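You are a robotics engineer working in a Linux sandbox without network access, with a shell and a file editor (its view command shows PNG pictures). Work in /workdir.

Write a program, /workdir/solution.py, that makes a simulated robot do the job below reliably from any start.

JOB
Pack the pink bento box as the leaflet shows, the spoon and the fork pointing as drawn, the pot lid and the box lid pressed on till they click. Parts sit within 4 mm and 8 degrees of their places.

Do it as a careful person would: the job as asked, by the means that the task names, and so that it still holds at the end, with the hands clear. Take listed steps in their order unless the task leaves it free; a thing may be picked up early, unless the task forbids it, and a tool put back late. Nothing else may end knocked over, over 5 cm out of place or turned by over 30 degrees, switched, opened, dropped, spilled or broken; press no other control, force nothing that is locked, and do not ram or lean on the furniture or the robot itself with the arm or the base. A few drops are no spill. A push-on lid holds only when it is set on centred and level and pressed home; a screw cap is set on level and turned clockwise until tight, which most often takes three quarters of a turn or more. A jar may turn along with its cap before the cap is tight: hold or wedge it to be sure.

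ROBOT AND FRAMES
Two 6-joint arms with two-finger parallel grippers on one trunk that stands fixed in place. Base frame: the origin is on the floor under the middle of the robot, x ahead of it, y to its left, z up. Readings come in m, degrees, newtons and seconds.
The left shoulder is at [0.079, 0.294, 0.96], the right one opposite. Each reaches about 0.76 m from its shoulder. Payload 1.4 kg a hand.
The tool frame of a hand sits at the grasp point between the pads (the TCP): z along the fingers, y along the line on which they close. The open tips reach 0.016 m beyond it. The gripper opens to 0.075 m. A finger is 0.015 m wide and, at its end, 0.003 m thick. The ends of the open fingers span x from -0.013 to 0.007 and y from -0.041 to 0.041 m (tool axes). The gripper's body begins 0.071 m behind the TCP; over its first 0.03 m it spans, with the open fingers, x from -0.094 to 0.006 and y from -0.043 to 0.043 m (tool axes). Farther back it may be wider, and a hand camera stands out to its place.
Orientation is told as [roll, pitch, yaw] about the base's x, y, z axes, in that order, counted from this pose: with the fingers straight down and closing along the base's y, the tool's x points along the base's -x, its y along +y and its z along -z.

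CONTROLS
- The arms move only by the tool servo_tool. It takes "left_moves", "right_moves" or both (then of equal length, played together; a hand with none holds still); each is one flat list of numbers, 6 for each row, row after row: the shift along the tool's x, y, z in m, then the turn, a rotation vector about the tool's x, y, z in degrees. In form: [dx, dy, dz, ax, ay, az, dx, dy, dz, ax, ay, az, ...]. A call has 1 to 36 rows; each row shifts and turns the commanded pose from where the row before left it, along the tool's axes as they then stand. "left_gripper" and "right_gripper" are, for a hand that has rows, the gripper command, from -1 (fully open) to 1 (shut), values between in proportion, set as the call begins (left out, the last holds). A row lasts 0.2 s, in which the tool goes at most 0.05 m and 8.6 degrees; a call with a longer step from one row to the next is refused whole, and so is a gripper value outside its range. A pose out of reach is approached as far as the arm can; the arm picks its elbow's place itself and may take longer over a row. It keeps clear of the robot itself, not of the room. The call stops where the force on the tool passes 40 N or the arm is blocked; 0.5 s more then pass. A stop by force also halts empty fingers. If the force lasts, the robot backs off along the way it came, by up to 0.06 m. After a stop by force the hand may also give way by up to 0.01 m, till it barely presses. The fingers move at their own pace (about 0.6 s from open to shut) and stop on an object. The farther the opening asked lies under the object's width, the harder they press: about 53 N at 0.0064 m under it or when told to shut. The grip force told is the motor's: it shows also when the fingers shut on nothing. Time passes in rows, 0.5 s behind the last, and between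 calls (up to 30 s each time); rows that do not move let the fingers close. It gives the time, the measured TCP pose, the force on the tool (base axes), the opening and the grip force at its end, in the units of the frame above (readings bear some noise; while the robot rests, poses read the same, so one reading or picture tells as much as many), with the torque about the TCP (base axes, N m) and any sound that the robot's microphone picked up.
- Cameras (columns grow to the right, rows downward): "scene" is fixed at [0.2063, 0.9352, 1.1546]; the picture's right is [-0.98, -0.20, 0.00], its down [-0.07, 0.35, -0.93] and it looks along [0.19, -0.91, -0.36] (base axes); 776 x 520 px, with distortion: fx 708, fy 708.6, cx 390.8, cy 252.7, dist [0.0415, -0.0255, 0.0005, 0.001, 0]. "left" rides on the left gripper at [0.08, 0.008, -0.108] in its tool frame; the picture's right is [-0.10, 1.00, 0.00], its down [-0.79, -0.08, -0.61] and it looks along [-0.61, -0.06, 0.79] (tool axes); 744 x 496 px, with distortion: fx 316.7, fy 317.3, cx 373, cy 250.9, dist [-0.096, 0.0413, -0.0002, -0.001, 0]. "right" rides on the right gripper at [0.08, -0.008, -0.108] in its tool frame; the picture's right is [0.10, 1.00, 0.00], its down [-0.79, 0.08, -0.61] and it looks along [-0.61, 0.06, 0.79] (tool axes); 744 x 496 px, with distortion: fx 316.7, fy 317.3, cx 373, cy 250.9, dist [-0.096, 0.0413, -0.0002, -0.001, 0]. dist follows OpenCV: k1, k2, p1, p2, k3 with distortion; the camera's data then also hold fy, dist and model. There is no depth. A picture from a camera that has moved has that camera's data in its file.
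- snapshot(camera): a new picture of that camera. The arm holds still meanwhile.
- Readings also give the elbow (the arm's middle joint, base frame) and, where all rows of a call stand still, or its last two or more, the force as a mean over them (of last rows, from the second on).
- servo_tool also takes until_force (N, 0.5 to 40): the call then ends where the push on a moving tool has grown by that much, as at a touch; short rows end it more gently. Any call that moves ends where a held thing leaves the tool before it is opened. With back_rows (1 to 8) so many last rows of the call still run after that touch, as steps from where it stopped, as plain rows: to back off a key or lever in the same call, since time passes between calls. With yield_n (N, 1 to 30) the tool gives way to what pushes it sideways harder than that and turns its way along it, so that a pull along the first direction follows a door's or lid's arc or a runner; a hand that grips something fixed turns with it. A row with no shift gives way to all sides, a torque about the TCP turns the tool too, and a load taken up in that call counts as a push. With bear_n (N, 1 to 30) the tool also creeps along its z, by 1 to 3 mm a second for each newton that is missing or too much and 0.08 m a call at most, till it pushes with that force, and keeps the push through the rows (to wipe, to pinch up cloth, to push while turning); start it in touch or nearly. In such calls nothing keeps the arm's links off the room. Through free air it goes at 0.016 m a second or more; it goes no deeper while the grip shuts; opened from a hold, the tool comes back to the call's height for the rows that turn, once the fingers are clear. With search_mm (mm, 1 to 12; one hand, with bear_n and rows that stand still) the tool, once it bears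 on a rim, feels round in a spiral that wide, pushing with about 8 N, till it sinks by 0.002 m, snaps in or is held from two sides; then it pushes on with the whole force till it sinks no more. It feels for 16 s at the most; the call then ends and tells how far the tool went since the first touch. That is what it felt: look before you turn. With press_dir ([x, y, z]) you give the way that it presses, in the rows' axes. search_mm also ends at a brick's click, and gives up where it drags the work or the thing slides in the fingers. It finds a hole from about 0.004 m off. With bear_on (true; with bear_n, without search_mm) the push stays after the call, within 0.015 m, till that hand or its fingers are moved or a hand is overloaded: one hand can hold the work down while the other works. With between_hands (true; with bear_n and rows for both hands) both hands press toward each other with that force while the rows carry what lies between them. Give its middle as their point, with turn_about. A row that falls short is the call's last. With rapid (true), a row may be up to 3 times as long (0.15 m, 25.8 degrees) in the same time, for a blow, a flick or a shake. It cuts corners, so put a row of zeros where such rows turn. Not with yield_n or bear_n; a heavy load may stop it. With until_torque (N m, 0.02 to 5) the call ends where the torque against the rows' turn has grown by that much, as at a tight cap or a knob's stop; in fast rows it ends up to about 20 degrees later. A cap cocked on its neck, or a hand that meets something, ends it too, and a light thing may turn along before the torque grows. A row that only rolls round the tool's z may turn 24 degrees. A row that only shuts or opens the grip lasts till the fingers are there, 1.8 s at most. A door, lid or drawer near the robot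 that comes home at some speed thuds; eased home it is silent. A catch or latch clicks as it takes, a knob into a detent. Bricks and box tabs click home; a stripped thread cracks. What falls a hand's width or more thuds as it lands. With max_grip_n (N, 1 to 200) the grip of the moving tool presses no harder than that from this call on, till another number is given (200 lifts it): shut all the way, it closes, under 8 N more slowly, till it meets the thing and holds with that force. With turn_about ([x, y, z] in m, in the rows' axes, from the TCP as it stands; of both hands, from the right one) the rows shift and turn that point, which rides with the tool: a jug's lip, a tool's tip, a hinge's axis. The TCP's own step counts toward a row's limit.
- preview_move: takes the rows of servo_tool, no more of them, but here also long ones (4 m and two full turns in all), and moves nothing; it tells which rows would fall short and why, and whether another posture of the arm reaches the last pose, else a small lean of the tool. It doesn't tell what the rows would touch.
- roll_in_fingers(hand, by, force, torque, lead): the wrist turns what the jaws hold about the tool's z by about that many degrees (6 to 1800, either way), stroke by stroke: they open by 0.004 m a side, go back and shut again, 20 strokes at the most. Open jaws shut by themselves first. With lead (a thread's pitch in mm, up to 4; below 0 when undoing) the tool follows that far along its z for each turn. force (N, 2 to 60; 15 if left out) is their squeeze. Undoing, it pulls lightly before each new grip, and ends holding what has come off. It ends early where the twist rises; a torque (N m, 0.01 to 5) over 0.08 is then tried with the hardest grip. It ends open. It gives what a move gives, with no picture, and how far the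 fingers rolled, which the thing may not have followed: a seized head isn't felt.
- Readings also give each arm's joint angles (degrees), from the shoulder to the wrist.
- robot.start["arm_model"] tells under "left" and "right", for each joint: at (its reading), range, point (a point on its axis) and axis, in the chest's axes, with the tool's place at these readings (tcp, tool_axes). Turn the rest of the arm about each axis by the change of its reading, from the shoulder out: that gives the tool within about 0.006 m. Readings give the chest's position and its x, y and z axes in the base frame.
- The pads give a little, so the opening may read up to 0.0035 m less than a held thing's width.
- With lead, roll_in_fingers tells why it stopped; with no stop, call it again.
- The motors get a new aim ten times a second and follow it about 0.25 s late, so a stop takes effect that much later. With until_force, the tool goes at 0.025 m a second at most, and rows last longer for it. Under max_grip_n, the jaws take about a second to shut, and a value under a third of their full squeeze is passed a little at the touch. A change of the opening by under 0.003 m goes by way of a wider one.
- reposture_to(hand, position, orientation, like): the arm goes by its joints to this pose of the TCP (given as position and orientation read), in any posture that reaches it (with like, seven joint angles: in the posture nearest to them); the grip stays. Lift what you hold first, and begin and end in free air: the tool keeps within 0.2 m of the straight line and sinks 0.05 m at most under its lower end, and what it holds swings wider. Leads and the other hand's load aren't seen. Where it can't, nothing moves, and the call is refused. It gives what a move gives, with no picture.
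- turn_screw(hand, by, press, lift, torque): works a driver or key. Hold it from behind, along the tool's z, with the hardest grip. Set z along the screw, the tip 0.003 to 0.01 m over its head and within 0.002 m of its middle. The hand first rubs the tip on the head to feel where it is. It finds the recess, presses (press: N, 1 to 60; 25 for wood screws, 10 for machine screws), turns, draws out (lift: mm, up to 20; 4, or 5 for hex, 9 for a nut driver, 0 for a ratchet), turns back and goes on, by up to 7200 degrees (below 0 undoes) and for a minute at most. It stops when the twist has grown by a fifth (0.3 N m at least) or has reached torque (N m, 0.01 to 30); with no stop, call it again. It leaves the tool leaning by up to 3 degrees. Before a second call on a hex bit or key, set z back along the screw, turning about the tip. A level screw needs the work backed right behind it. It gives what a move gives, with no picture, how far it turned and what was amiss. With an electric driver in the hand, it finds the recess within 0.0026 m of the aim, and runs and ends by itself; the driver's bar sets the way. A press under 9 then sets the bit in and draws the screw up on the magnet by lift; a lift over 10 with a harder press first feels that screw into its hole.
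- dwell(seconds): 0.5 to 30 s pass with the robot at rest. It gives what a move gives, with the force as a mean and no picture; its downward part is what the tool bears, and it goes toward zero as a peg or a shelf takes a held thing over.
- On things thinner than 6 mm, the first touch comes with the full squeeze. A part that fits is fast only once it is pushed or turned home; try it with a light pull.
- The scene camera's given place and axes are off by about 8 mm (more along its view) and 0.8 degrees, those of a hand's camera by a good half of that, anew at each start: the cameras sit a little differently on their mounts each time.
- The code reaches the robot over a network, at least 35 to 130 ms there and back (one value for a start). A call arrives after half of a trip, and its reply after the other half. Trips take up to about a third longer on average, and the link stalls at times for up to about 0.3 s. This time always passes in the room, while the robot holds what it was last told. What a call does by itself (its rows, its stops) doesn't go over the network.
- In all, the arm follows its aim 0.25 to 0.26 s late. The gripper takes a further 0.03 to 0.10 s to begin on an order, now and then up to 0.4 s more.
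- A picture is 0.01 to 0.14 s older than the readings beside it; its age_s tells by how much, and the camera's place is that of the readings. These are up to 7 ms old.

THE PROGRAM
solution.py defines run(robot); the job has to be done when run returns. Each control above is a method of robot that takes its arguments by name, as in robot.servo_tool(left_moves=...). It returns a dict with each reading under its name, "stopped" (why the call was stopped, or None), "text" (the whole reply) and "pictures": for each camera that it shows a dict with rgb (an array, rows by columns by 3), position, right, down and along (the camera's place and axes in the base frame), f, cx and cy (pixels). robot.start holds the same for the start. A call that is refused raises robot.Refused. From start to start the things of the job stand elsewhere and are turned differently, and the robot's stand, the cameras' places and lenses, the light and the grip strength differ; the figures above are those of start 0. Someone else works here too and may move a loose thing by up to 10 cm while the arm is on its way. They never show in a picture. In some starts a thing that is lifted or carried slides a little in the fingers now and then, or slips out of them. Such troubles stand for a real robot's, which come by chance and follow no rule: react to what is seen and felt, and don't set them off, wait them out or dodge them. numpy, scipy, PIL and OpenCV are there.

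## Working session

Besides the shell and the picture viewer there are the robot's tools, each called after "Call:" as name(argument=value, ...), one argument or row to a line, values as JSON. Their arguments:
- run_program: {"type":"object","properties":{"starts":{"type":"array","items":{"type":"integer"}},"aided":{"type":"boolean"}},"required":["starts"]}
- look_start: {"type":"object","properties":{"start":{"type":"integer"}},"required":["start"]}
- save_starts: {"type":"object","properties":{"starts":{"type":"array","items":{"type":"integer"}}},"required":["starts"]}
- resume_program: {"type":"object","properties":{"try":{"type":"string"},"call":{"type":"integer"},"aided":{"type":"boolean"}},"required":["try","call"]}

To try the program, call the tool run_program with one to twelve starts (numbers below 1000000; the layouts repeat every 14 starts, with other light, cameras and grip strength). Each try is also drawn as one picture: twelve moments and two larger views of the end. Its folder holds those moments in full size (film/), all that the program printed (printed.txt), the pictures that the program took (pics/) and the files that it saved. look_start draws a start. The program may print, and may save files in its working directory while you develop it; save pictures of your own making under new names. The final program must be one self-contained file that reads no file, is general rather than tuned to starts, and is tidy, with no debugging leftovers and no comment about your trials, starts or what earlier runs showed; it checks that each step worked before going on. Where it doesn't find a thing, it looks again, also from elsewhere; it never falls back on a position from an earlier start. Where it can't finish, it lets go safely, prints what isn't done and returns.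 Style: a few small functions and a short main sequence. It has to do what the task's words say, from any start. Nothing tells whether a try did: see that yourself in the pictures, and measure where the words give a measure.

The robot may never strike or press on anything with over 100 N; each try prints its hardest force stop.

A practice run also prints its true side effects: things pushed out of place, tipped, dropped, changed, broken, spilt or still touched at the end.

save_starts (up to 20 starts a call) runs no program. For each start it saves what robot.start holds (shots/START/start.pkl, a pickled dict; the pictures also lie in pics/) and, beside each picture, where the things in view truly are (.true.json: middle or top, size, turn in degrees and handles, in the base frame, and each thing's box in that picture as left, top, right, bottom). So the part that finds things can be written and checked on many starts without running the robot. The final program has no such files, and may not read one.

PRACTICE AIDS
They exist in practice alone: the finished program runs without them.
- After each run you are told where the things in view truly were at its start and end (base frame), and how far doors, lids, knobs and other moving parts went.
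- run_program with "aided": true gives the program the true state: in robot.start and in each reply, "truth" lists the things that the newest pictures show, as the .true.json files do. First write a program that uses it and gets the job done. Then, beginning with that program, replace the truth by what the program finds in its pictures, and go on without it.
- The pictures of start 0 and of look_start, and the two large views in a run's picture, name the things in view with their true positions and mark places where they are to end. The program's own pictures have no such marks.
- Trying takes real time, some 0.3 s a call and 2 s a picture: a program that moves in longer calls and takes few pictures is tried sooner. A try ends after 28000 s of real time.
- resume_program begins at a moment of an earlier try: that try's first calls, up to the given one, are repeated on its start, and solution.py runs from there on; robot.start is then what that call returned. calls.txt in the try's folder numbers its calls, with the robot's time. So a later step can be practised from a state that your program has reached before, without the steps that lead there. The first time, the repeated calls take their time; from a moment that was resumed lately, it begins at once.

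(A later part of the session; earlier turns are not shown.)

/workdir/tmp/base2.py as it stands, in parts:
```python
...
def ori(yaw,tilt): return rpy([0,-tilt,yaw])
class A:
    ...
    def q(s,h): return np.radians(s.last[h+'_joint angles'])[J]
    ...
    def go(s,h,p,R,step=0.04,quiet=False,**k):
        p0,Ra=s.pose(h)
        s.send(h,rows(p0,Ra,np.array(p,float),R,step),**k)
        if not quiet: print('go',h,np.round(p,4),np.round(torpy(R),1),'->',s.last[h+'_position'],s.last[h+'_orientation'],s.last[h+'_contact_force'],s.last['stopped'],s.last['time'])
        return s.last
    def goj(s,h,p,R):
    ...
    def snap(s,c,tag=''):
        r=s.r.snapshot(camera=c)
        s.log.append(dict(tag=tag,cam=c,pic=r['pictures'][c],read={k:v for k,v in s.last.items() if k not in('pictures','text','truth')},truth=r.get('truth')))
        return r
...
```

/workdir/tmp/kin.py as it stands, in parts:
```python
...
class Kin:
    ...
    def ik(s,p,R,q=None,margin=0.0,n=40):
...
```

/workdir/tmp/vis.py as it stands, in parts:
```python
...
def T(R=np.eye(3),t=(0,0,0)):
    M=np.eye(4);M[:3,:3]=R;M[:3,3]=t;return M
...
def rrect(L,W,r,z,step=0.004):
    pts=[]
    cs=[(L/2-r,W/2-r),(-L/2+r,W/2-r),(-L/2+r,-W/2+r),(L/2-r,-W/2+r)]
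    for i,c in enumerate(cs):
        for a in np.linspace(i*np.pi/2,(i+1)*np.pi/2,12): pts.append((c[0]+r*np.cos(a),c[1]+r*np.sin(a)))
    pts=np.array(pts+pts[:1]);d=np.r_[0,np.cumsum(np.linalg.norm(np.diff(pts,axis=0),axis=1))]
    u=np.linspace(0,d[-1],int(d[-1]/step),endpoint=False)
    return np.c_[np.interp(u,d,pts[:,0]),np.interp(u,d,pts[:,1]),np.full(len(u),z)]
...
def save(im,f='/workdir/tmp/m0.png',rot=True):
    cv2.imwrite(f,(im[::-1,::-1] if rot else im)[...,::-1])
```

View /workdir/tmp/m0.png

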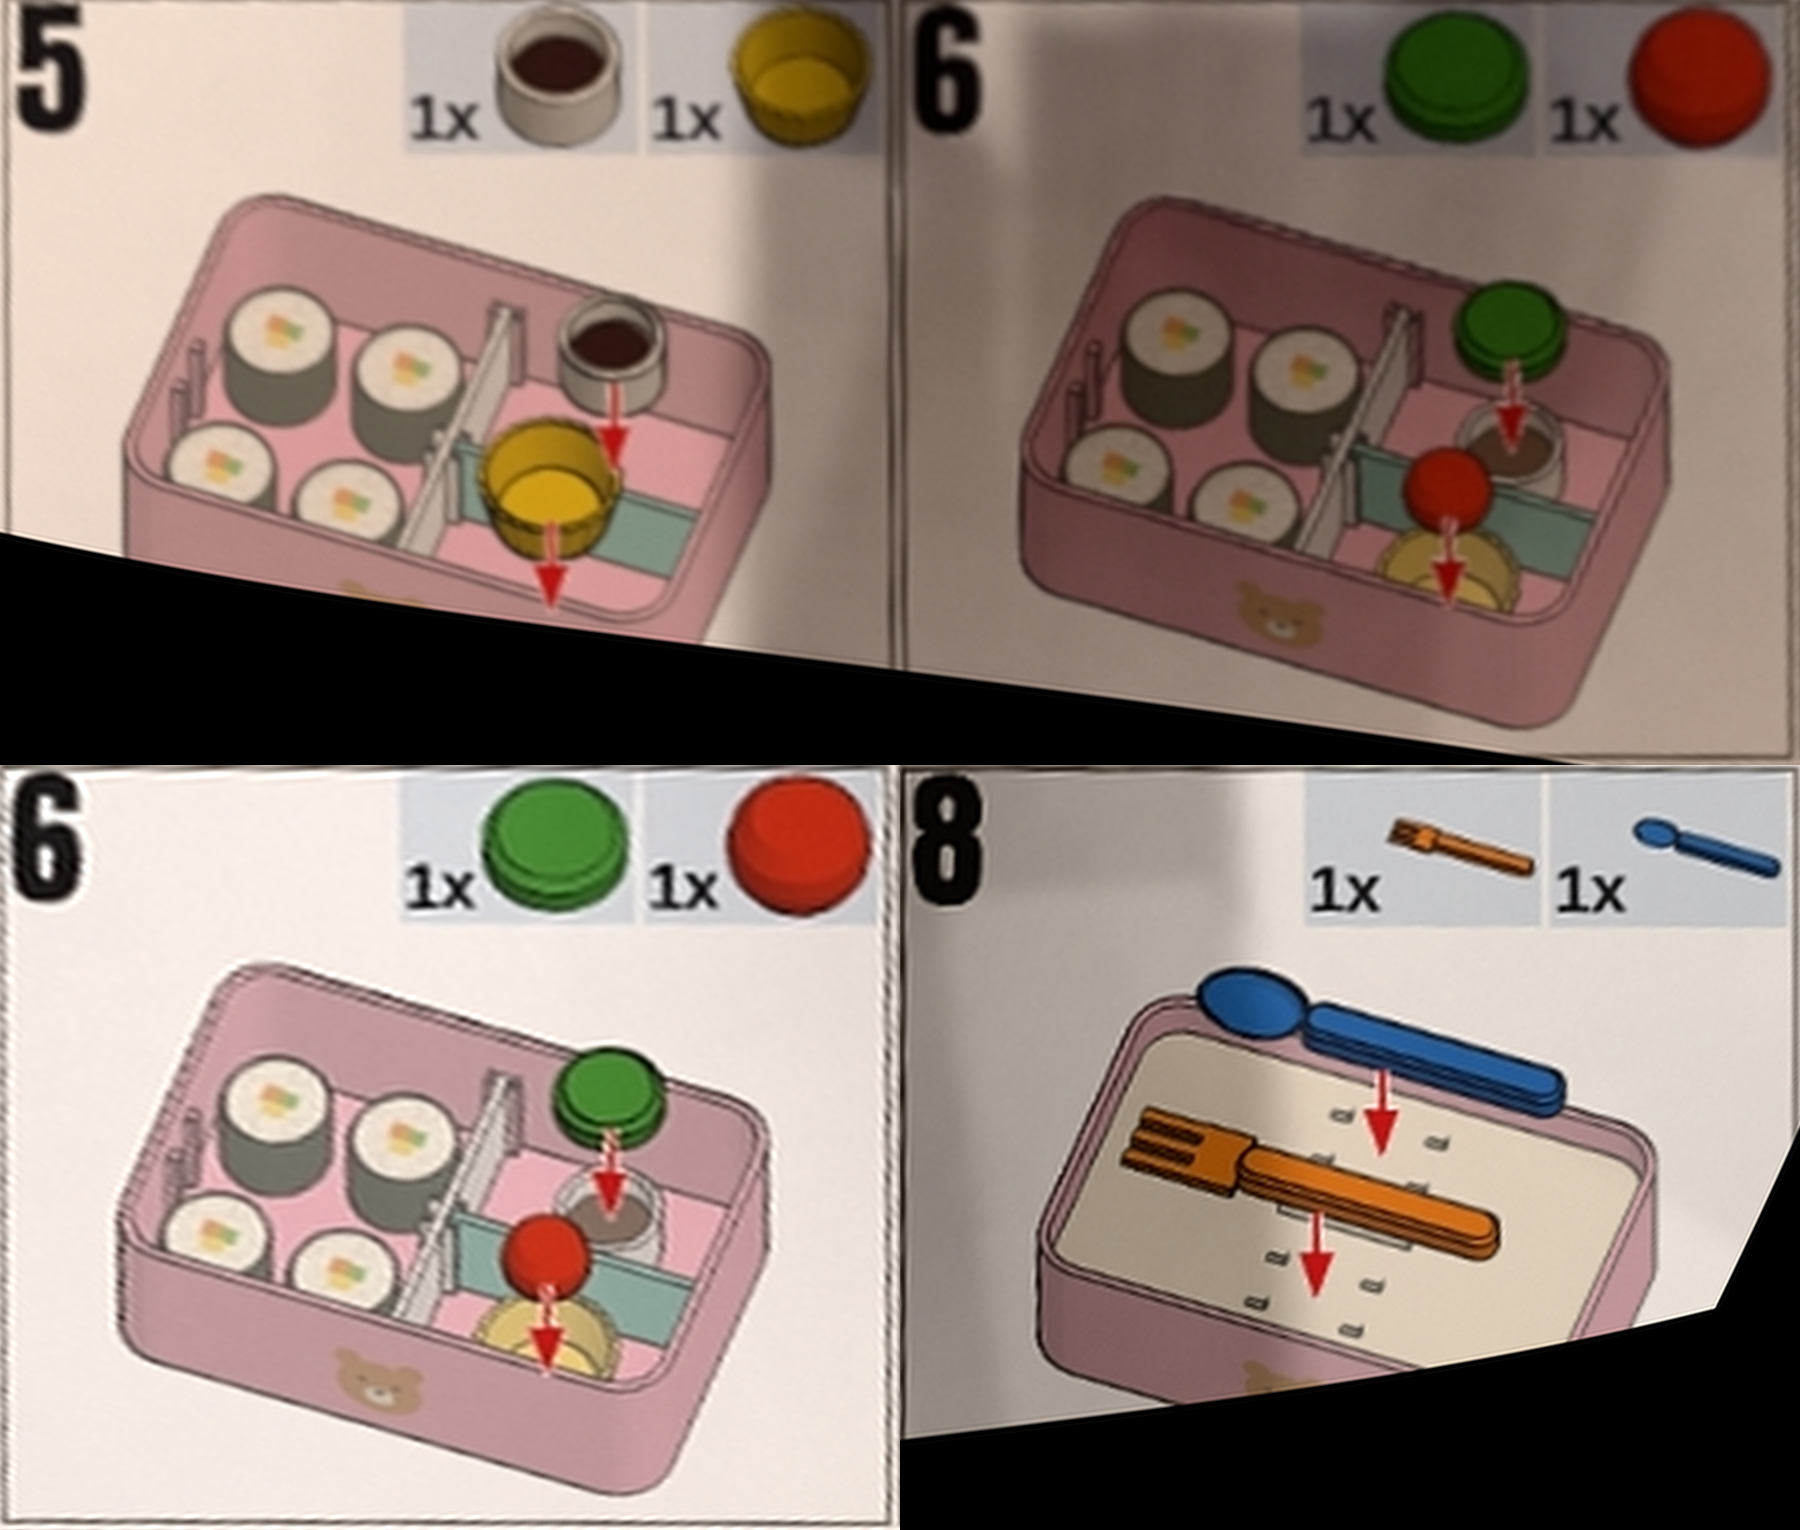

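```bash
cd /workdir; cat > tmp/leaf2.py <<'E'
import sys;sys.path.insert(0,'tmp')
from vis import *
from scipy.optimize import minimize
from scipy.ndimage import map_coordinates as mc, gaussian_filter as gf
out=pickle.load(open('tmp/leaf.pkl','rb'));S=9;PW,PH=100,85
def pan(i,n): r,c=divmod(n-1,4);return out[i][r*PH*S:(r+1)*PH*S,c*PW*S:(c+1)*PW*S]
def circ(x,y,z,r): a=np.linspace(0,2*np.pi,60,endpoint=False);return np.c_[x+r*np.cos(a),y+r*np.sin(a),z+0*a]
ims=[]
for vi,n,A0 in((2,6,[445,411]),(4,6,[443,411]),(5,6,[443,411]),(4,8,[447,440])):
    im=pan(vi,n);g=np.log(im.astype(float).mean(2)+5);valid=gf((im.max(2)>0)*1.,8)>.99
    def run(x,sg):
        ridge=(gf(g,sg)-gf(g,sg*2.5))*valid
        def curves(x):
            A=x[:8].reshape(2,4);r=x[8]*1e-3;t=x[9]*1e-3
            top=rrect(.176,.116,r,0,.002);inn=rrect(.176-2*t,.116-2*t,r-t,0,.002);bot=rrect(.176,.116,r,-.058,.002)
            f=lambda P:P*10@A[:,:3].T+A[:,3]
            b=f(bot);D=np.roll(b,-1,0)-b
            return f(top),f(inn),b[D[:,0]>0.5]
        def cost(x): return sum(mc(ridge,c.T[::-1],order=1).mean() for c in curves(x))
        x=minimize(cost,x,method='Powell',options=dict(direc=np.eye(10)*1.0,xtol=1e-2)).x if sg<3 else minimize(cost,x,method='Nelder-Mead',options=dict(initial_simplex=np.vstack([x,x+np.diag([3]*8+[1,.1])]),maxfev=1500)).x
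        return x,curves(x)
    x=np.array([310,116,0,A0[0],88,-258,-186,A0[1],18,3.])
    for sg in(5,3.1):x,cs=run(x,sg)
    print(vi,n,x.round(1));A=x[:8].reshape(2,4)
    im=im.copy()
    for c in cs:
        for u in c:cv2.circle(im,tuple(u.round().astype(int)),1,(0,255,0),-1)
    if n==6:
        ridge=gf(g,3)-gf(g,7)
        for nm,p,z,r in(('roll',(-.063,.027),.031,.017),('roll',(-.022,.027),.031,.017),('roll',(-.063,-.027),.031,.017),('roll',(-.022,-.027),.031,.017),('pot',(.044,.028),.024,.016),('cup',(.044,-.028),.025,.022)):
            f=lambda p:(circ(p[0]*1e-3,p[1]*1e-3,z-.058,r)*10@A[:,:3].T+A[:,3])
            best=min((mc(ridge,f((a,b))[:(60 if nm=='roll' and p[1]>0 else 34)].T[::-1],order=1).mean(),a,b) for a in p[0]*1e3+np.arange(-6,6,.25) for b in p[1]*1e3+np.arange(-6,6,.25))
            print(nm,best)
            for u in f(best[1:]):cv2.circle(im,tuple(u.round().astype(int)),1,(0,0,255),-1)
    ims.append(im[150:])
save(np.vstack([np.hstack(ims[:2]),np.hstack(ims[2:])]),rot=False)
E
python3 tmp/leaf2.py
```

```text
2 6 [ 3.117e+02  1.119e+02  2.900e+00  4.453e+02  9.170e+01 -2.481e+02
 -1.750e+02  4.131e+02  1.740e+01 -1.000e-01]
roll (np.float64(-0.1884207759204702), np.float64(-63.25), np.float64(27.25))
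roll (np.float64(-0.19176621685478565), np.float64(-22.25), np.float64(27.25))
roll (np.float64(-0.16894231370265156), np.float64(-63.5), np.float64(-27.5))
roll (np.float64(-0.18325710275647905), np.float64(-22.0), np.float64(-27.75))
pot (np.float64(-0.03348990936166506), np.float64(38.75), np.float64(22.0))
cup (np.float64(-0.06734750569730483), np.float64(43.0), np.float64(-30.0))
4 6 [ 312.3  114.7    3.2  444.3   92.  -250.2 -174.9  413.8   18.6    0. ]
roll (np.float64(-0.17302739276687354), np.float64(-63.25), np.float64(26.25))
roll (np.float64(-0.1675157204301861), np.float64(-22.25), np.float64(26.5))
roll (np.float64(-0.16549696679454953), np.float64(-63.0), np.float64(-28.0))
roll (np.float64(-0.18094756412229437), np.float64(-21.75), np.float64(-28.0))
pot (np.float64(-0.041077868735675926), np.float64(44.0), np.float64(24.0))
cup (np.float64(-0.07483520075125674), np.float64(43.25), np.float64(-30.75))
5 6 [ 310.4  115.2    5.9  440.1   90.2 -249.7 -175.6  411.5   17.7   -0. ]
roll (np.float64(-0.12341571529498058), np.float64(-63.75), np.float64(26.75))
roll (np.float64(-0.14489086692539646), np.float64(-22.5), np.float64(26.5))
roll (np.float64(-0.10562617135393429), np.float64(-64.0), np.float64(-27.75))
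roll (np.float64(-0.11402235344004777), np.float64(-22.5), np.float64(-28.0))
pot (np.float64(-0.036511391720937814), np.float64(39.0), np.float64(22.0))
cup (np.float64(-0.07987879050928211), np.float64(43.0), np.float64(-30.5))
4 8 [ 299.4  116.5    2.   439.6   83.3 -262.2 -166.5  452.3   15.8    3.5]
```

View /workdir/tmp/m0.png

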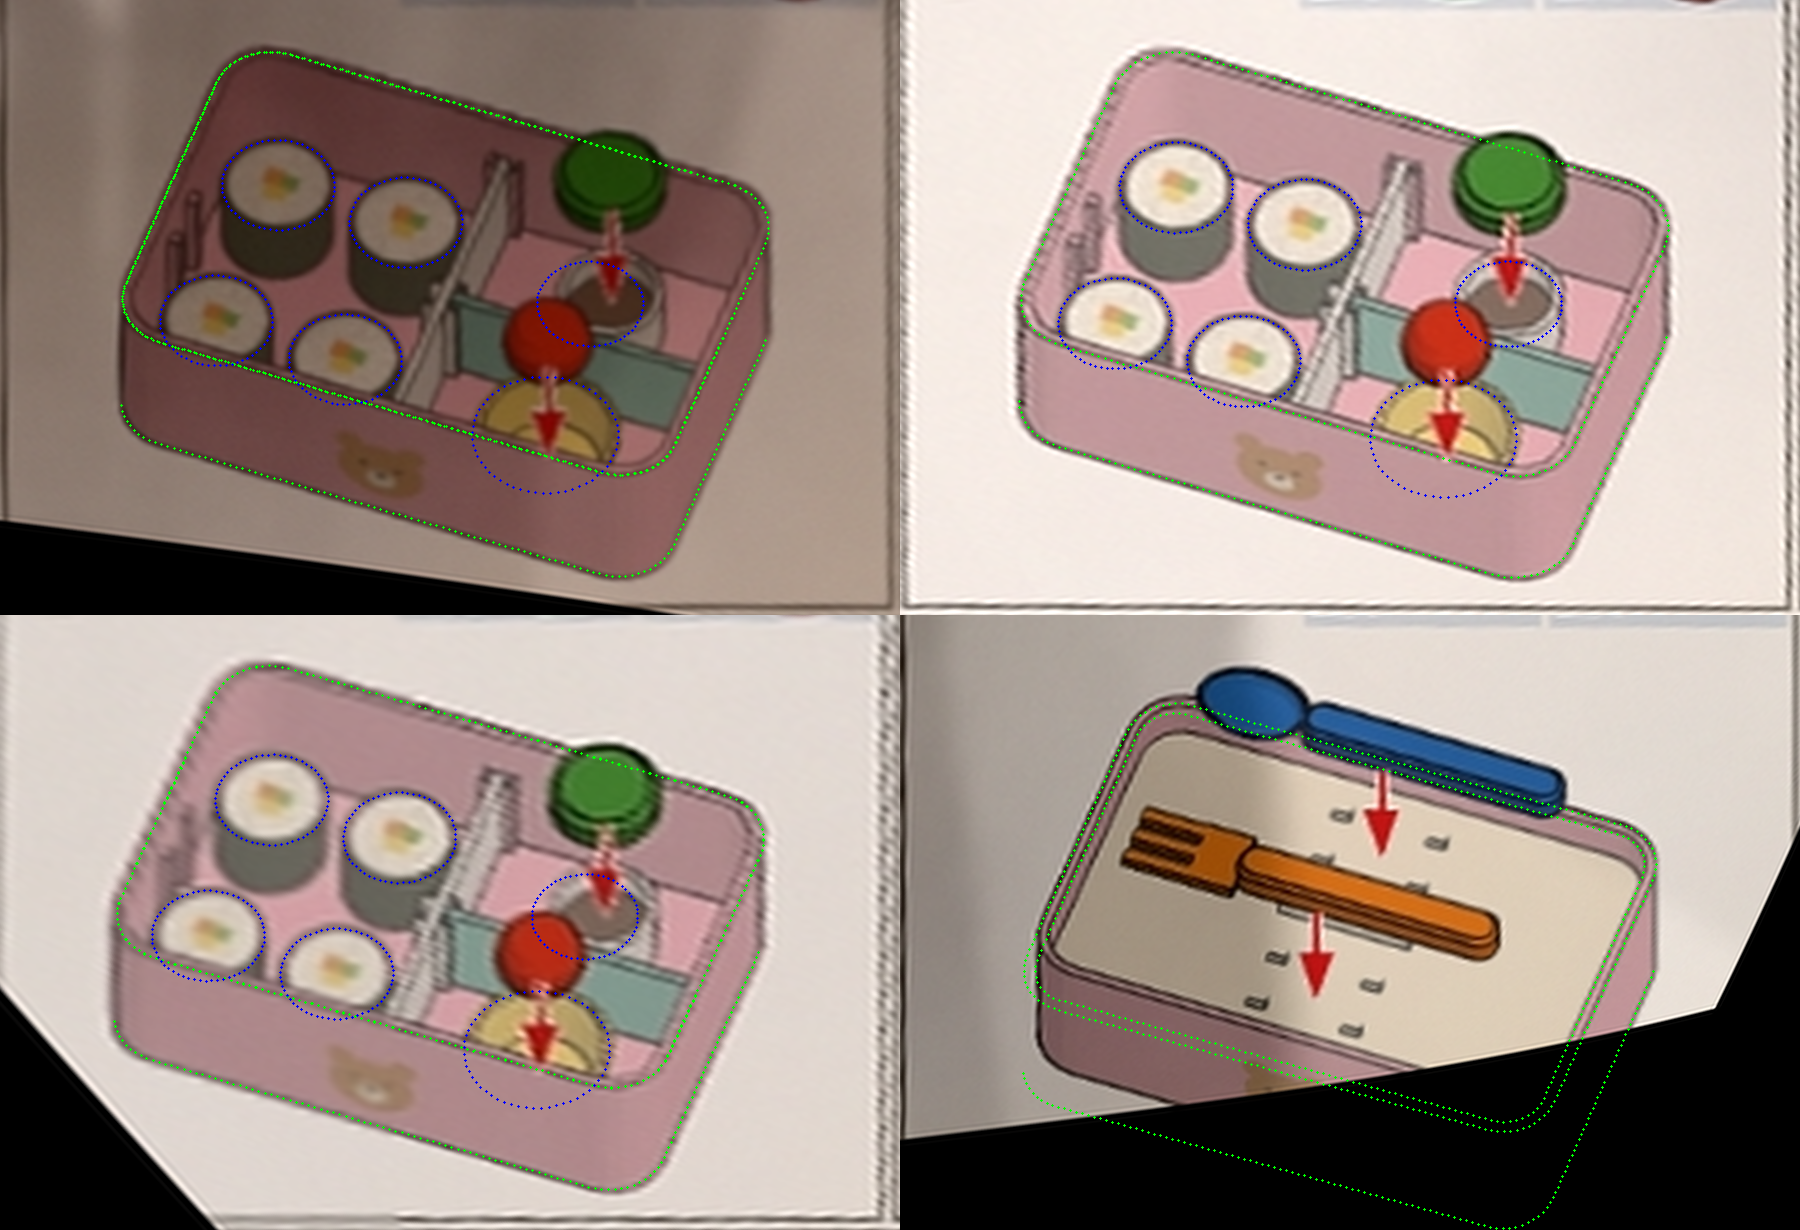

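```bash
cd /workdir; cat > tmp/t.py <<'E'
import sys;sys.path.insert(0,'tmp')
from vis import *
L=pickle.load(open('runs/006_start13/log.pkl','rb'))
ims=[L[i]['pic']['rgb'][::-1,::-1] for i in (9,11,13,14,15,17)]
save(np.vstack([np.hstack(ims[:2]),np.hstack(ims[2:4]),np.hstack(ims[4:])]),rot=False)
E
python3 tmp/t.py
```

```text
(no output)
```

View /workdir/tmp/m0.png

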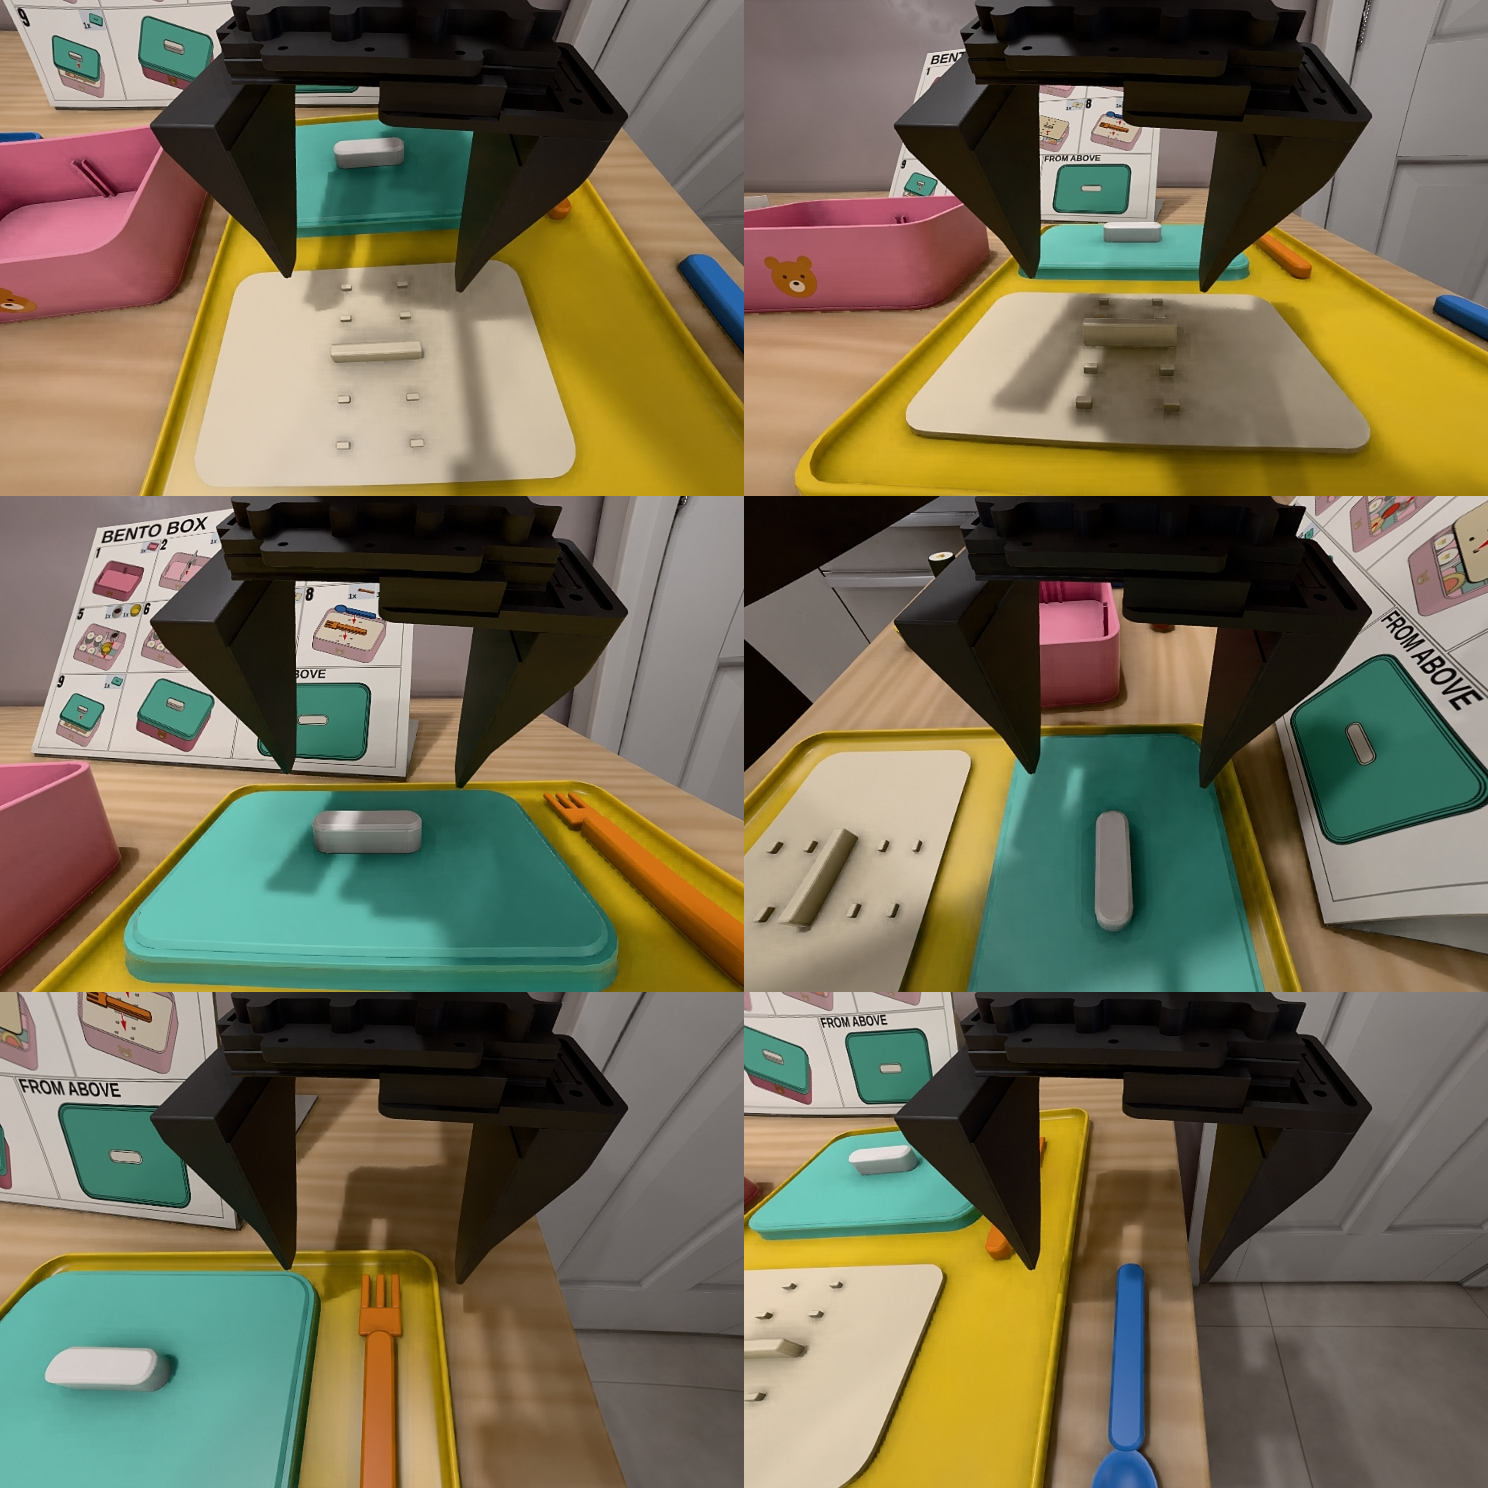

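```bash
cd /workdir; cat > tmp/exp.py <<'E'
def run(robot):
    a=A(robot);T={}
    for h in('left','right'):
        a.log.append(dict(tag='start',cam=h,pic=robot.start['pictures'][h],read={k:v for k,v in robot.start.items() if k not in('pictures','text','truth')},truth=robot.start.get('truth')))
    def add(r):
        for t in r.get('truth') or []: T[(t['name'],round(t['centre'][0],2),round(t['centre'][1],2))]=t
    add(robot.start)
    rng=np.random.default_rng(int(abs(robot.start['left_position'][0])*1e5))
    park={'left':([.22,.36,1.0],ori(20,10)),'right':([.22,-.36,1.0],ori(-20,10))}
    for h,s in(('left',1),('right',-1)):
        for p,R in(([.22,.33*s,1.03],ori(0,8)),([.43,.36*s,1.05],ori(8*s,25)),([.43,.18*s,1.05],ori(-18*s,25)),([.26,.12*s,1.03],ori(-25*s,10))):
            if a.goj(h,p,R): add(a.snap(h,'survey'))
        a.goj(h,*park[h])
    for h,s in(('left',1),('right',-1)):
        base=np.array([.06,.3*s])
        things=[t for t in T.values() if 'tray' not in t['name'] and 'leaflet' not in t['name'] and (t['centre'][1]*s>0 or 'box' in t['name'])]
        things.sort(key=lambda t:-t['centre'][1]*s)
        for t in things:
          for rep in range(4 if 'box' in t['name'] else 1):
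            c=np.array(t['centre']);d=c[:2]-base;rad=np.degrees(np.arctan2(d[1],d[0]))
            if t['size'][0]>1.4*t['size'][1] and 'box' not in t['name']: yaws=[rad+(t['yaw']-rad+90)%180-90,rad]
            else: yaws=[rad+rng.uniform(-70,70),rad]
            back=rng.choice([.035,.07]) if 'box' not in t['name'] else rng.uniform(.08,.2)
            done=False
            for yaw in yaws:
                for tilt in (rng.uniform(5,25),30,40,50):
                    R=ori(yaw,tilt);p=c+[0,0,t['size'][2]/2]-R[:,2]*back
                    if 'box' in t['name']: p=p-R[:,0]*.02
                    p[2]=max(p[2],.80 if tilt<35 else .825)
                    if any('box' in u['name'] and np.hypot(*(p-u['centre'])[:2])<.2 for u in T.values()): p[2]=max(p[2],.84)
                    hi=p-R[:,2]*.05;hi[2]=max(hi[2],.88)
                    if a.K[h].ik(p,R,a.q(h),.03)[1]<1e-3 and a.K[h].ik(hi,R,a.q(h),.03)[1]<1e-3:
                        a.goj(h,hi,R);a.go(h,p,R,quiet=True);a.snap(h,t['name']);a.go(h,hi,R,quiet=True);done=True;break
                if done:break
        a.goj(h,*park[h])
    a.save()
E
cat tmp/kin.py tmp/base2.py tmp/exp.py | sed "s/^        print('goj'.*/        if s.last['stopped']: print(s.last['stopped'])/" > solution.py
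```

```text
(no output)
```

Call:
run_program(
  starts=[14,15,16,17,18,19],
  aided=true,
)

```text
start 14: the program ran to its end; ended at 135 s after 108 calls; force stops 0; side effects: none; picture: runs/010_start14/film.png
truly, at the start (base frame, m): pink bento box middle [0.475, -0.067, 0.774], turned 86.0 degrees; long white divider middle [0.444, 0.418, 0.763], turned -107.0 degrees; short teal divider middle [0.586, 0.117, 0.767], turned -90.0 degrees; rice roll middle [0.534, 0.285, 0.763], turned -167.0 degrees; rice roll middle [0.342, 0.009, 0.759], turned -5.0 degrees; rice roll middle [0.458, 0.294, 0.763], turned 10.0 degrees; rice roll middle [0.364, 0.384, 0.759], turned -59.0 degrees; yellow fluted cup middle [0.601, -0.126, 0.756], turned 22.0 degrees; cherry tomato middle [0.506, 0.129, 0.761], turned -4.0 degrees; white sauce pot middle [0.638, 0.232, 0.755], turned 172.0 degrees; cream cutlery deck middle [0.398, -0.317, 0.757], turned -90.0 degrees; blue baby spoon middle [0.344, -0.1, 0.751], turned -99.0 degrees; orange baby fork middle [0.544, -0.443, 0.755], turned -180.0 degrees; green pot lid middle [0.628, -0.002, 0.753], turned 130.0 degrees; teal bento lid middle [0.544, -0.317, 0.762], turned -90.0 degrees; blue tray middle [0.471, 0.185, 0.752], turned -90.0 degrees
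truly, at the end (base frame, m): pink bento box middle [0.475, -0.067, 0.774], turned 86.0 degrees; short teal divider middle [0.586, 0.117, 0.767], turned -90.0 degrees; rice roll middle [0.534, 0.285, 0.763], turned -167.0 degrees; rice roll middle [0.342, 0.009, 0.759], turned -5.0 degrees; rice roll middle [0.458, 0.294, 0.763], turned 10.0 degrees; rice roll middle [0.364, 0.384, 0.759], turned -59.0 degrees; yellow fluted cup middle [0.601, -0.126, 0.756], turned 22.0 degrees; cherry tomato middle [0.506, 0.129, 0.761], turned -4.0 degrees; white sauce pot middle [0.638, 0.232, 0.755], turned 172.0 degrees; cream cutlery deck middle [0.398, -0.317, 0.757], turned -90.0 degrees; blue baby spoon middle [0.344, -0.1, 0.751], turned -99.0 degrees; orange baby fork middle [0.544, -0.443, 0.755], turned -180.0 degrees; green pot lid middle [0.628, -0.002, 0.753], turned 130.0 degrees; teal bento lid middle [0.544, -0.317, 0.762], turned -90.0 degrees; yellow tray middle [0.471, -0.345, 0.751], turned -90.0 degrees; blue tray middle [0.471, 0.185, 0.752], turned -90.0 degrees

start 15: the program ran to its end; ended at 133 s after 108 calls; force stops 0; side effects: none; picture: runs/010_start15/film.png
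truly, at the start (base frame, m): pink bento box middle [0.521, 0.071, 0.774], turned 38.0 degrees; long white divider middle [0.69, 0.356, 0.763], turned 66.0 degrees; short teal divider middle [0.586, 0.267, 0.767], turned -90.0 degrees; rice roll middle [0.545, 0.242, 0.763], turned -152.0 degrees; rice roll middle [0.3, 0.285, 0.759], turned 69.0 degrees; rice roll middle [0.346, 0.04, 0.759], turned 157.0 degrees; rice roll middle [0.543, 0.309, 0.763], turned -65.0 degrees; yellow fluted cup middle [0.466, 0.558, 0.756], turned 155.0 degrees; cherry tomato middle [0.446, 0.331, 0.761], turned 104.0 degrees; white sauce pot middle [0.3, 0.354, 0.755], turned 171.0 degrees; cream cutlery deck middle [0.404, -0.16, 0.757], turned -88.0 degrees; blue baby spoon middle [0.409, -0.286, 0.755], turned -177.0 degrees; orange baby fork middle [0.555, -0.279, 0.755], turned -177.0 degrees; green pot lid middle [0.38, 0.558, 0.753], turned -22.0 degrees; teal bento lid middle [0.55, -0.153, 0.762], turned -88.0 degrees; yellow tray middle [0.478, -0.185, 0.751], turned -88.0 degrees
truly, at the end (base frame, m): pink bento box middle [0.521, 0.071, 0.774], turned 38.0 degrees; long white divider middle [0.69, 0.356, 0.763], turned 66.0 degrees; short teal divider middle [0.586, 0.267, 0.767], turned -90.0 degrees; rice roll middle [0.545, 0.242, 0.763], turned -152.0 degrees; rice roll middle [0.3, 0.285, 0.759], turned 69.0 degrees; rice roll middle [0.346, 0.04, 0.759], turned 157.0 degrees; rice roll middle [0.543, 0.309, 0.763], turned -65.0 degrees; yellow fluted cup middle [0.466, 0.558, 0.756], turned 155.0 degrees; cherry tomato middle [0.446, 0.331, 0.761], turned 104.0 degrees; white sauce pot middle [0.3, 0.354, 0.755], turned 171.0 degrees; cream cutlery deck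 middle [0.404, -0.16, 0.757], turned -88.0 degrees; blue baby spoon middle [0.409, -0.286, 0.755], turned -177.0 degrees; orange baby fork middle [0.555, -0.279, 0.755], turned -177.0 degrees; green pot lid middle [0.38, 0.558, 0.753], turned -22.0 degrees; teal bento lid middle [0.55, -0.153, 0.762], turned -88.0 degrees; blue tray middle [0.471, 0.335, 0.752], turned -90.0 degrees

start 16: the program ran to its end; ended at 142 s after 108 calls; force stops 0; side effects: none; picture: runs/010_start16/film.png
truly, at the start (base frame, m): pink bento box middle [0.394, -0.086, 0.774], turned 58.0 degrees; long white divider middle [0.683, 0.183, 0.763], turned -6.0 degrees; short teal divider middle [0.586, 0.117, 0.767], turned -90.0 degrees; rice roll middle [0.445, 0.185, 0.763], turned 93.0 degrees; rice roll middle [0.59, 0.027, 0.759], turned 161.0 degrees; rice roll middle [0.492, 0.278, 0.763], turned -136.0 degrees; rice roll middle [0.593, -0.076, 0.759], turned 50.0 degrees; yellow fluted cup middle [0.467, 0.412, 0.756], turned 68.0 degrees; cherry tomato middle [0.545, 0.112, 0.761], turned -19.0 degrees; white sauce pot middle [0.373, 0.373, 0.755], turned 74.0 degrees; cream cutlery deck middle [0.398, -0.317, 0.757], turned -90.0 degrees; blue baby spoon middle [0.398, -0.443, 0.755], turned -180.0 degrees; orange baby fork middle [0.544, -0.443, 0.755], turned -180.0 degrees; green pot lid middle [0.697, 0.251, 0.753], turned -46.0 degrees; teal bento lid middle [0.544, -0.317, 0.762], turned -90.0 degrees; yellow tray middle [0.471, -0.345, 0.751], turned -90.0 degrees
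truly, at the end (base frame, m): pink bento box middle [0.394, -0.086, 0.774], turned 58.0 degrees; long white divider middle [0.683, 0.183, 0.763], turned -6.0 degrees; short teal divider middle [0.586, 0.117, 0.767], turned -90.0 degrees; rice roll middle [0.445, 0.185, 0.763], turned 93.0 degrees; rice roll middle [0.59, 0.027, 0.759], turned 161.0 degrees; rice roll middle [0.492, 0.278, 0.763], turned -136.0 degrees; rice roll middle [0.593, -0.076, 0.759], turned 50.0 degrees; yellow fluted cup middle [0.467, 0.412, 0.756], turned 68.0 degrees; cherry tomato middle [0.545, 0.112, 0.761], turned -19.0 degrees; cream cutlery deck middle [0.398, -0.317, 0.757], turned -90.0 degrees; blue baby spoon middle [0.398, -0.443, 0.755], turned -180.0 degrees; orange baby fork middle [0.544, -0.443, 0.755], turned -180.0 degrees; green pot lid middle [0.697, 0.251, 0.753], turned -46.0 degrees; teal bento lid middle [0.544, -0.317, 0.762], turned -90.0 degrees; yellow tray middle [0.471, -0.345, 0.751], turned -90.0 degrees; blue tray middle [0.471, 0.185, 0.752], turned -90.0 degrees

start 17: the program ran to its end; ended at 141 s after 108 calls; force stops 0; side effects: none; picture: runs/010_start17/film.png
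truly, at the start (base frame, m): pink bento box middle [0.501, -0.09, 0.774], turned 147.0 degrees; long white divider middle [0.669, 0.192, 0.763], turned -99.0 degrees; short teal divider middle [0.586, 0.117, 0.767], turned -90.0 degrees; rice roll middle [0.506, 0.292, 0.763], turned -135.0 degrees; rice roll middle [0.568, 0.394, 0.759], turned 82.0 degrees; rice roll middle [0.506, 0.161, 0.763], turned 174.0 degrees; rice roll middle [0.322, 0.362, 0.759], turned 5.0 degrees; yellow fluted cup middle [0.534, 0.088, 0.76], turned -55.0 degrees; cherry tomato middle [0.341, -0.141, 0.757], turned 115.0 degrees; white sauce pot middle [0.495, 0.371, 0.755], turned -154.0 degrees; cream cutlery deck middle [0.398, -0.317, 0.757], turned -90.0 degrees; blue baby spoon middle [0.398, -0.443, 0.755], turned -180.0 degrees; orange baby fork middle [0.634, -0.481, 0.751], turned -159.0 degrees; green pot lid middle [0.405, 0.364, 0.753], turned -154.0 degrees; teal bento lid middle [0.544, -0.317, 0.762], turned -90.0 degrees; blue tray middle [0.471, 0.185, 0.752], turned -90.0 degrees
truly, at the end (base frame, m): pink bento box middle [0.501, -0.09, 0.774], turned 147.0 degrees; long white divider middle [0.669, 0.192, 0.763], turned -99.0 degrees; short teal divider middle [0.586, 0.117, 0.767], turned -90.0 degrees; rice roll middle [0.506, 0.292, 0.763], turned -135.0 degrees; rice roll middle [0.502, 0.419, 0.759], turned 82.0 degrees; rice roll middle [0.506, 0.161, 0.763], turned 174.0 degrees; rice roll middle [0.322, 0.362, 0.759], turned 5.0 degrees; yellow fluted cup middle [0.534, 0.088, 0.76], turned -55.0 degrees; cherry tomato middle [0.341, -0.141, 0.757], turned 115.0 degrees; white sauce pot middle [0.495, 0.371, 0.755], turned -154.0 degrees;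 cream cutlery deck middle [0.398, -0.317, 0.757], turned -90.0 degrees; blue baby spoon middle [0.398, -0.443, 0.755], turned -180.0 degrees; orange baby fork middle [0.634, -0.481, 0.751], turned -159.0 degrees; green pot lid middle [0.405, 0.364, 0.753], turned -154.0 degrees; teal bento lid middle [0.544, -0.317, 0.762], turned -90.0 degrees; yellow tray middle [0.471, -0.345, 0.751], turned -90.0 degrees

start 18: the program ran to its end; ended at 138 s after 108 calls; force stops 0; side effects: none; picture: runs/010_start18/film.png
truly, at the start (base frame, m): pink bento box middle [0.507, 0.064, 0.774], turned 86.0 degrees; long white divider middle [0.698, 0.408, 0.763], turned -83.0 degrees; short teal divider middle [0.586, 0.267, 0.767], turned -90.0 degrees; rice roll middle [0.42, 0.51, 0.759], turned 172.0 degrees; rice roll middle [0.365, 0.265, 0.763], turned -80.0 degrees; rice roll middle [0.353, 0.037, 0.759], turned 92.0 degrees; rice roll middle [0.53, 0.412, 0.763], turned 179.0 degrees; yellow fluted cup middle [0.395, 0.112, 0.756], turned -31.0 degrees; cherry tomato middle [0.617, 0.085, 0.757], turned 1.0 degrees; white sauce pot middle [0.317, 0.513, 0.755], turned -177.0 degrees; cream cutlery deck middle [0.398, -0.167, 0.757], turned -90.0 degrees; blue baby spoon middle [0.398, -0.293, 0.755], turned -180.0 degrees; orange baby fork middle [0.582, -0.347, 0.751], turned -10.0 degrees; green pot lid middle [0.474, 0.4, 0.757], turned -77.0 degrees; teal bento lid middle [0.544, -0.167, 0.762], turned -90.0 degrees; blue tray middle [0.471, 0.335, 0.752], turned -90.0 degrees
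truly, at the end (base frame, m): pink bento box middle [0.507, 0.064, 0.774], turned 86.0 degrees; long white divider middle [0.698, 0.408, 0.763], turned -83.0 degrees; short teal divider middle [0.586, 0.267, 0.767], turned -90.0 degrees; rice roll middle [0.42, 0.51, 0.759], turned 172.0 degrees; rice roll middle [0.365, 0.265, 0.763], turned -80.0 degrees; rice roll middle [0.353, 0.037, 0.759], turned 92.0 degrees; rice roll middle [0.53, 0.412, 0.763], turned 179.0 degrees; yellow fluted cup middle [0.395, 0.112, 0.756], turned -31.0 degrees; cherry tomato middle [0.617, 0.085, 0.757], turned 1.0 degrees; white sauce pot middle [0.317, 0.513, 0.755], turned -177.0 degrees; cream cutlery deck middle [0.398, -0.167, 0.757], turned -90.0 degrees; blue baby spoon middle [0.398, -0.293, 0.755], turned -180.0 degrees; orange baby fork middle [0.582, -0.347, 0.751], turned -10.0 degrees; green pot lid middle [0.474, 0.4, 0.757], turned -77.0 degrees; teal bento lid middle [0.544, -0.167, 0.762], turned -90.0 degrees; blue tray middle [0.471, 0.335, 0.752], turned -90.0 degrees

start 19: the program ran to its end; ended at 135 s after 108 calls; force stops 0; side effects: none; picture: runs/010_start19/film.png
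truly, at the start (base frame, m): pink bento box middle [0.577, -0.098, 0.774], turned 85.0 degrees; long white divider middle [0.473, 0.227, 0.767], turned 98.0 degrees; short teal divider middle [0.636, 0.117, 0.767], turned -90.0 degrees; rice roll middle [0.417, -0.123, 0.759], turned -88.0 degrees; rice roll middle [0.55, 0.379, 0.759], turned -174.0 degrees; rice roll middle [0.538, 0.192, 0.763], turned 104.0 degrees; rice roll middle [0.401, 0.279, 0.763], turned -15.0 degrees; yellow fluted cup middle [0.697, 0.175, 0.756], turned -135.0 degrees; cherry tomato middle [0.72, 0.257, 0.757], turned -133.0 degrees; white sauce pot middle [0.344, 0.075, 0.755], turned 170.0 degrees; cream cutlery deck middle [0.448, -0.317, 0.757], turned -90.0 degrees; blue baby spoon middle [0.448, -0.443, 0.755], turned -180.0 degrees; orange baby fork middle [0.594, -0.443, 0.755], turned -180.0 degrees; green pot lid middle [0.501, 0.071, 0.758], turned -69.0 degrees; teal bento lid middle [0.594, -0.317, 0.762], turned -90.0 degrees; yellow tray middle [0.521, -0.345, 0.751], turned -90.0 degrees
truly, at the end (base frame, m): pink bento box middle [0.577, -0.098, 0.774], turned 85.0 degrees; long white divider middle [0.473, 0.227, 0.767], turned 98.0 degrees; short teal divider middle [0.636, 0.117, 0.767], turned -90.0 degrees; rice roll middle [0.417, -0.123, 0.759], turned -88.0 degrees; rice roll middle [0.55, 0.379, 0.759], turned -174.0 degrees; rice roll middle [0.538, 0.192, 0.763], turned 104.0 degrees; rice roll middle [0.401, 0.279, 0.763], turned -15.0 degrees; yellow fluted cup middle [0.697, 0.175, 0.756], turned -135.0 degrees; white sauce pot middle [0.344, 0.075, 0.755], turned 170.0 degrees; cream cutlery deck middle [0.448, -0.317, 0.757], turned -90.0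 degrees; blue baby spoon middle [0.448, -0.443, 0.755], turned -180.0 degrees; orange baby fork middle [0.594, -0.443, 0.755], turned -180.0 degrees; green pot lid middle [0.501, 0.071, 0.758], turned -69.0 degrees; teal bento lid middle [0.594, -0.317, 0.762], turned -90.0 degrees; yellow tray middle [0.521, -0.345, 0.751], turned -90.0 degrees; blue tray middle [0.521, 0.185, 0.752], turned -90.0 degrees
```

```bash
cd /workdir; cat > tmp/t.py <<'E'
import sys;sys.path.insert(0,'tmp')
from vis import *
L=pickle.load(open('runs/010_start15/log.pkl','rb'))
print([l['tag'] for l in L])
ims=[l['pic']['rgb'][::-1,::-1] for l in L if l['tag']=='survey']
save(cv2.resize(np.vstack([np.hstack(ims[i:i+2]) for i in range(0,8,2)]),None,fx=.8,fy=.8,interpolation=cv2.INTER_AREA),rot=False)
E
python3 tmp/t.py
```

```text
['start', 'start', 'survey', 'survey', 'survey', 'survey', 'survey', 'survey', 'survey', 'survey', 'yellow fluted cup', 'green pot lid', 'long white divider', 'white sauce pot', 'cherry tomato', 'rice roll', 'rice roll', 'short teal divider', 'rice roll', 'pink bento box', 'pink bento box', 'pink bento box', 'pink bento box', 'rice roll', 'blue baby spoon', 'orange baby fork', 'cream cutlery deck', 'teal bento lid', 'pink bento box', 'pink bento box', 'pink bento box', 'pink bento box']
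```

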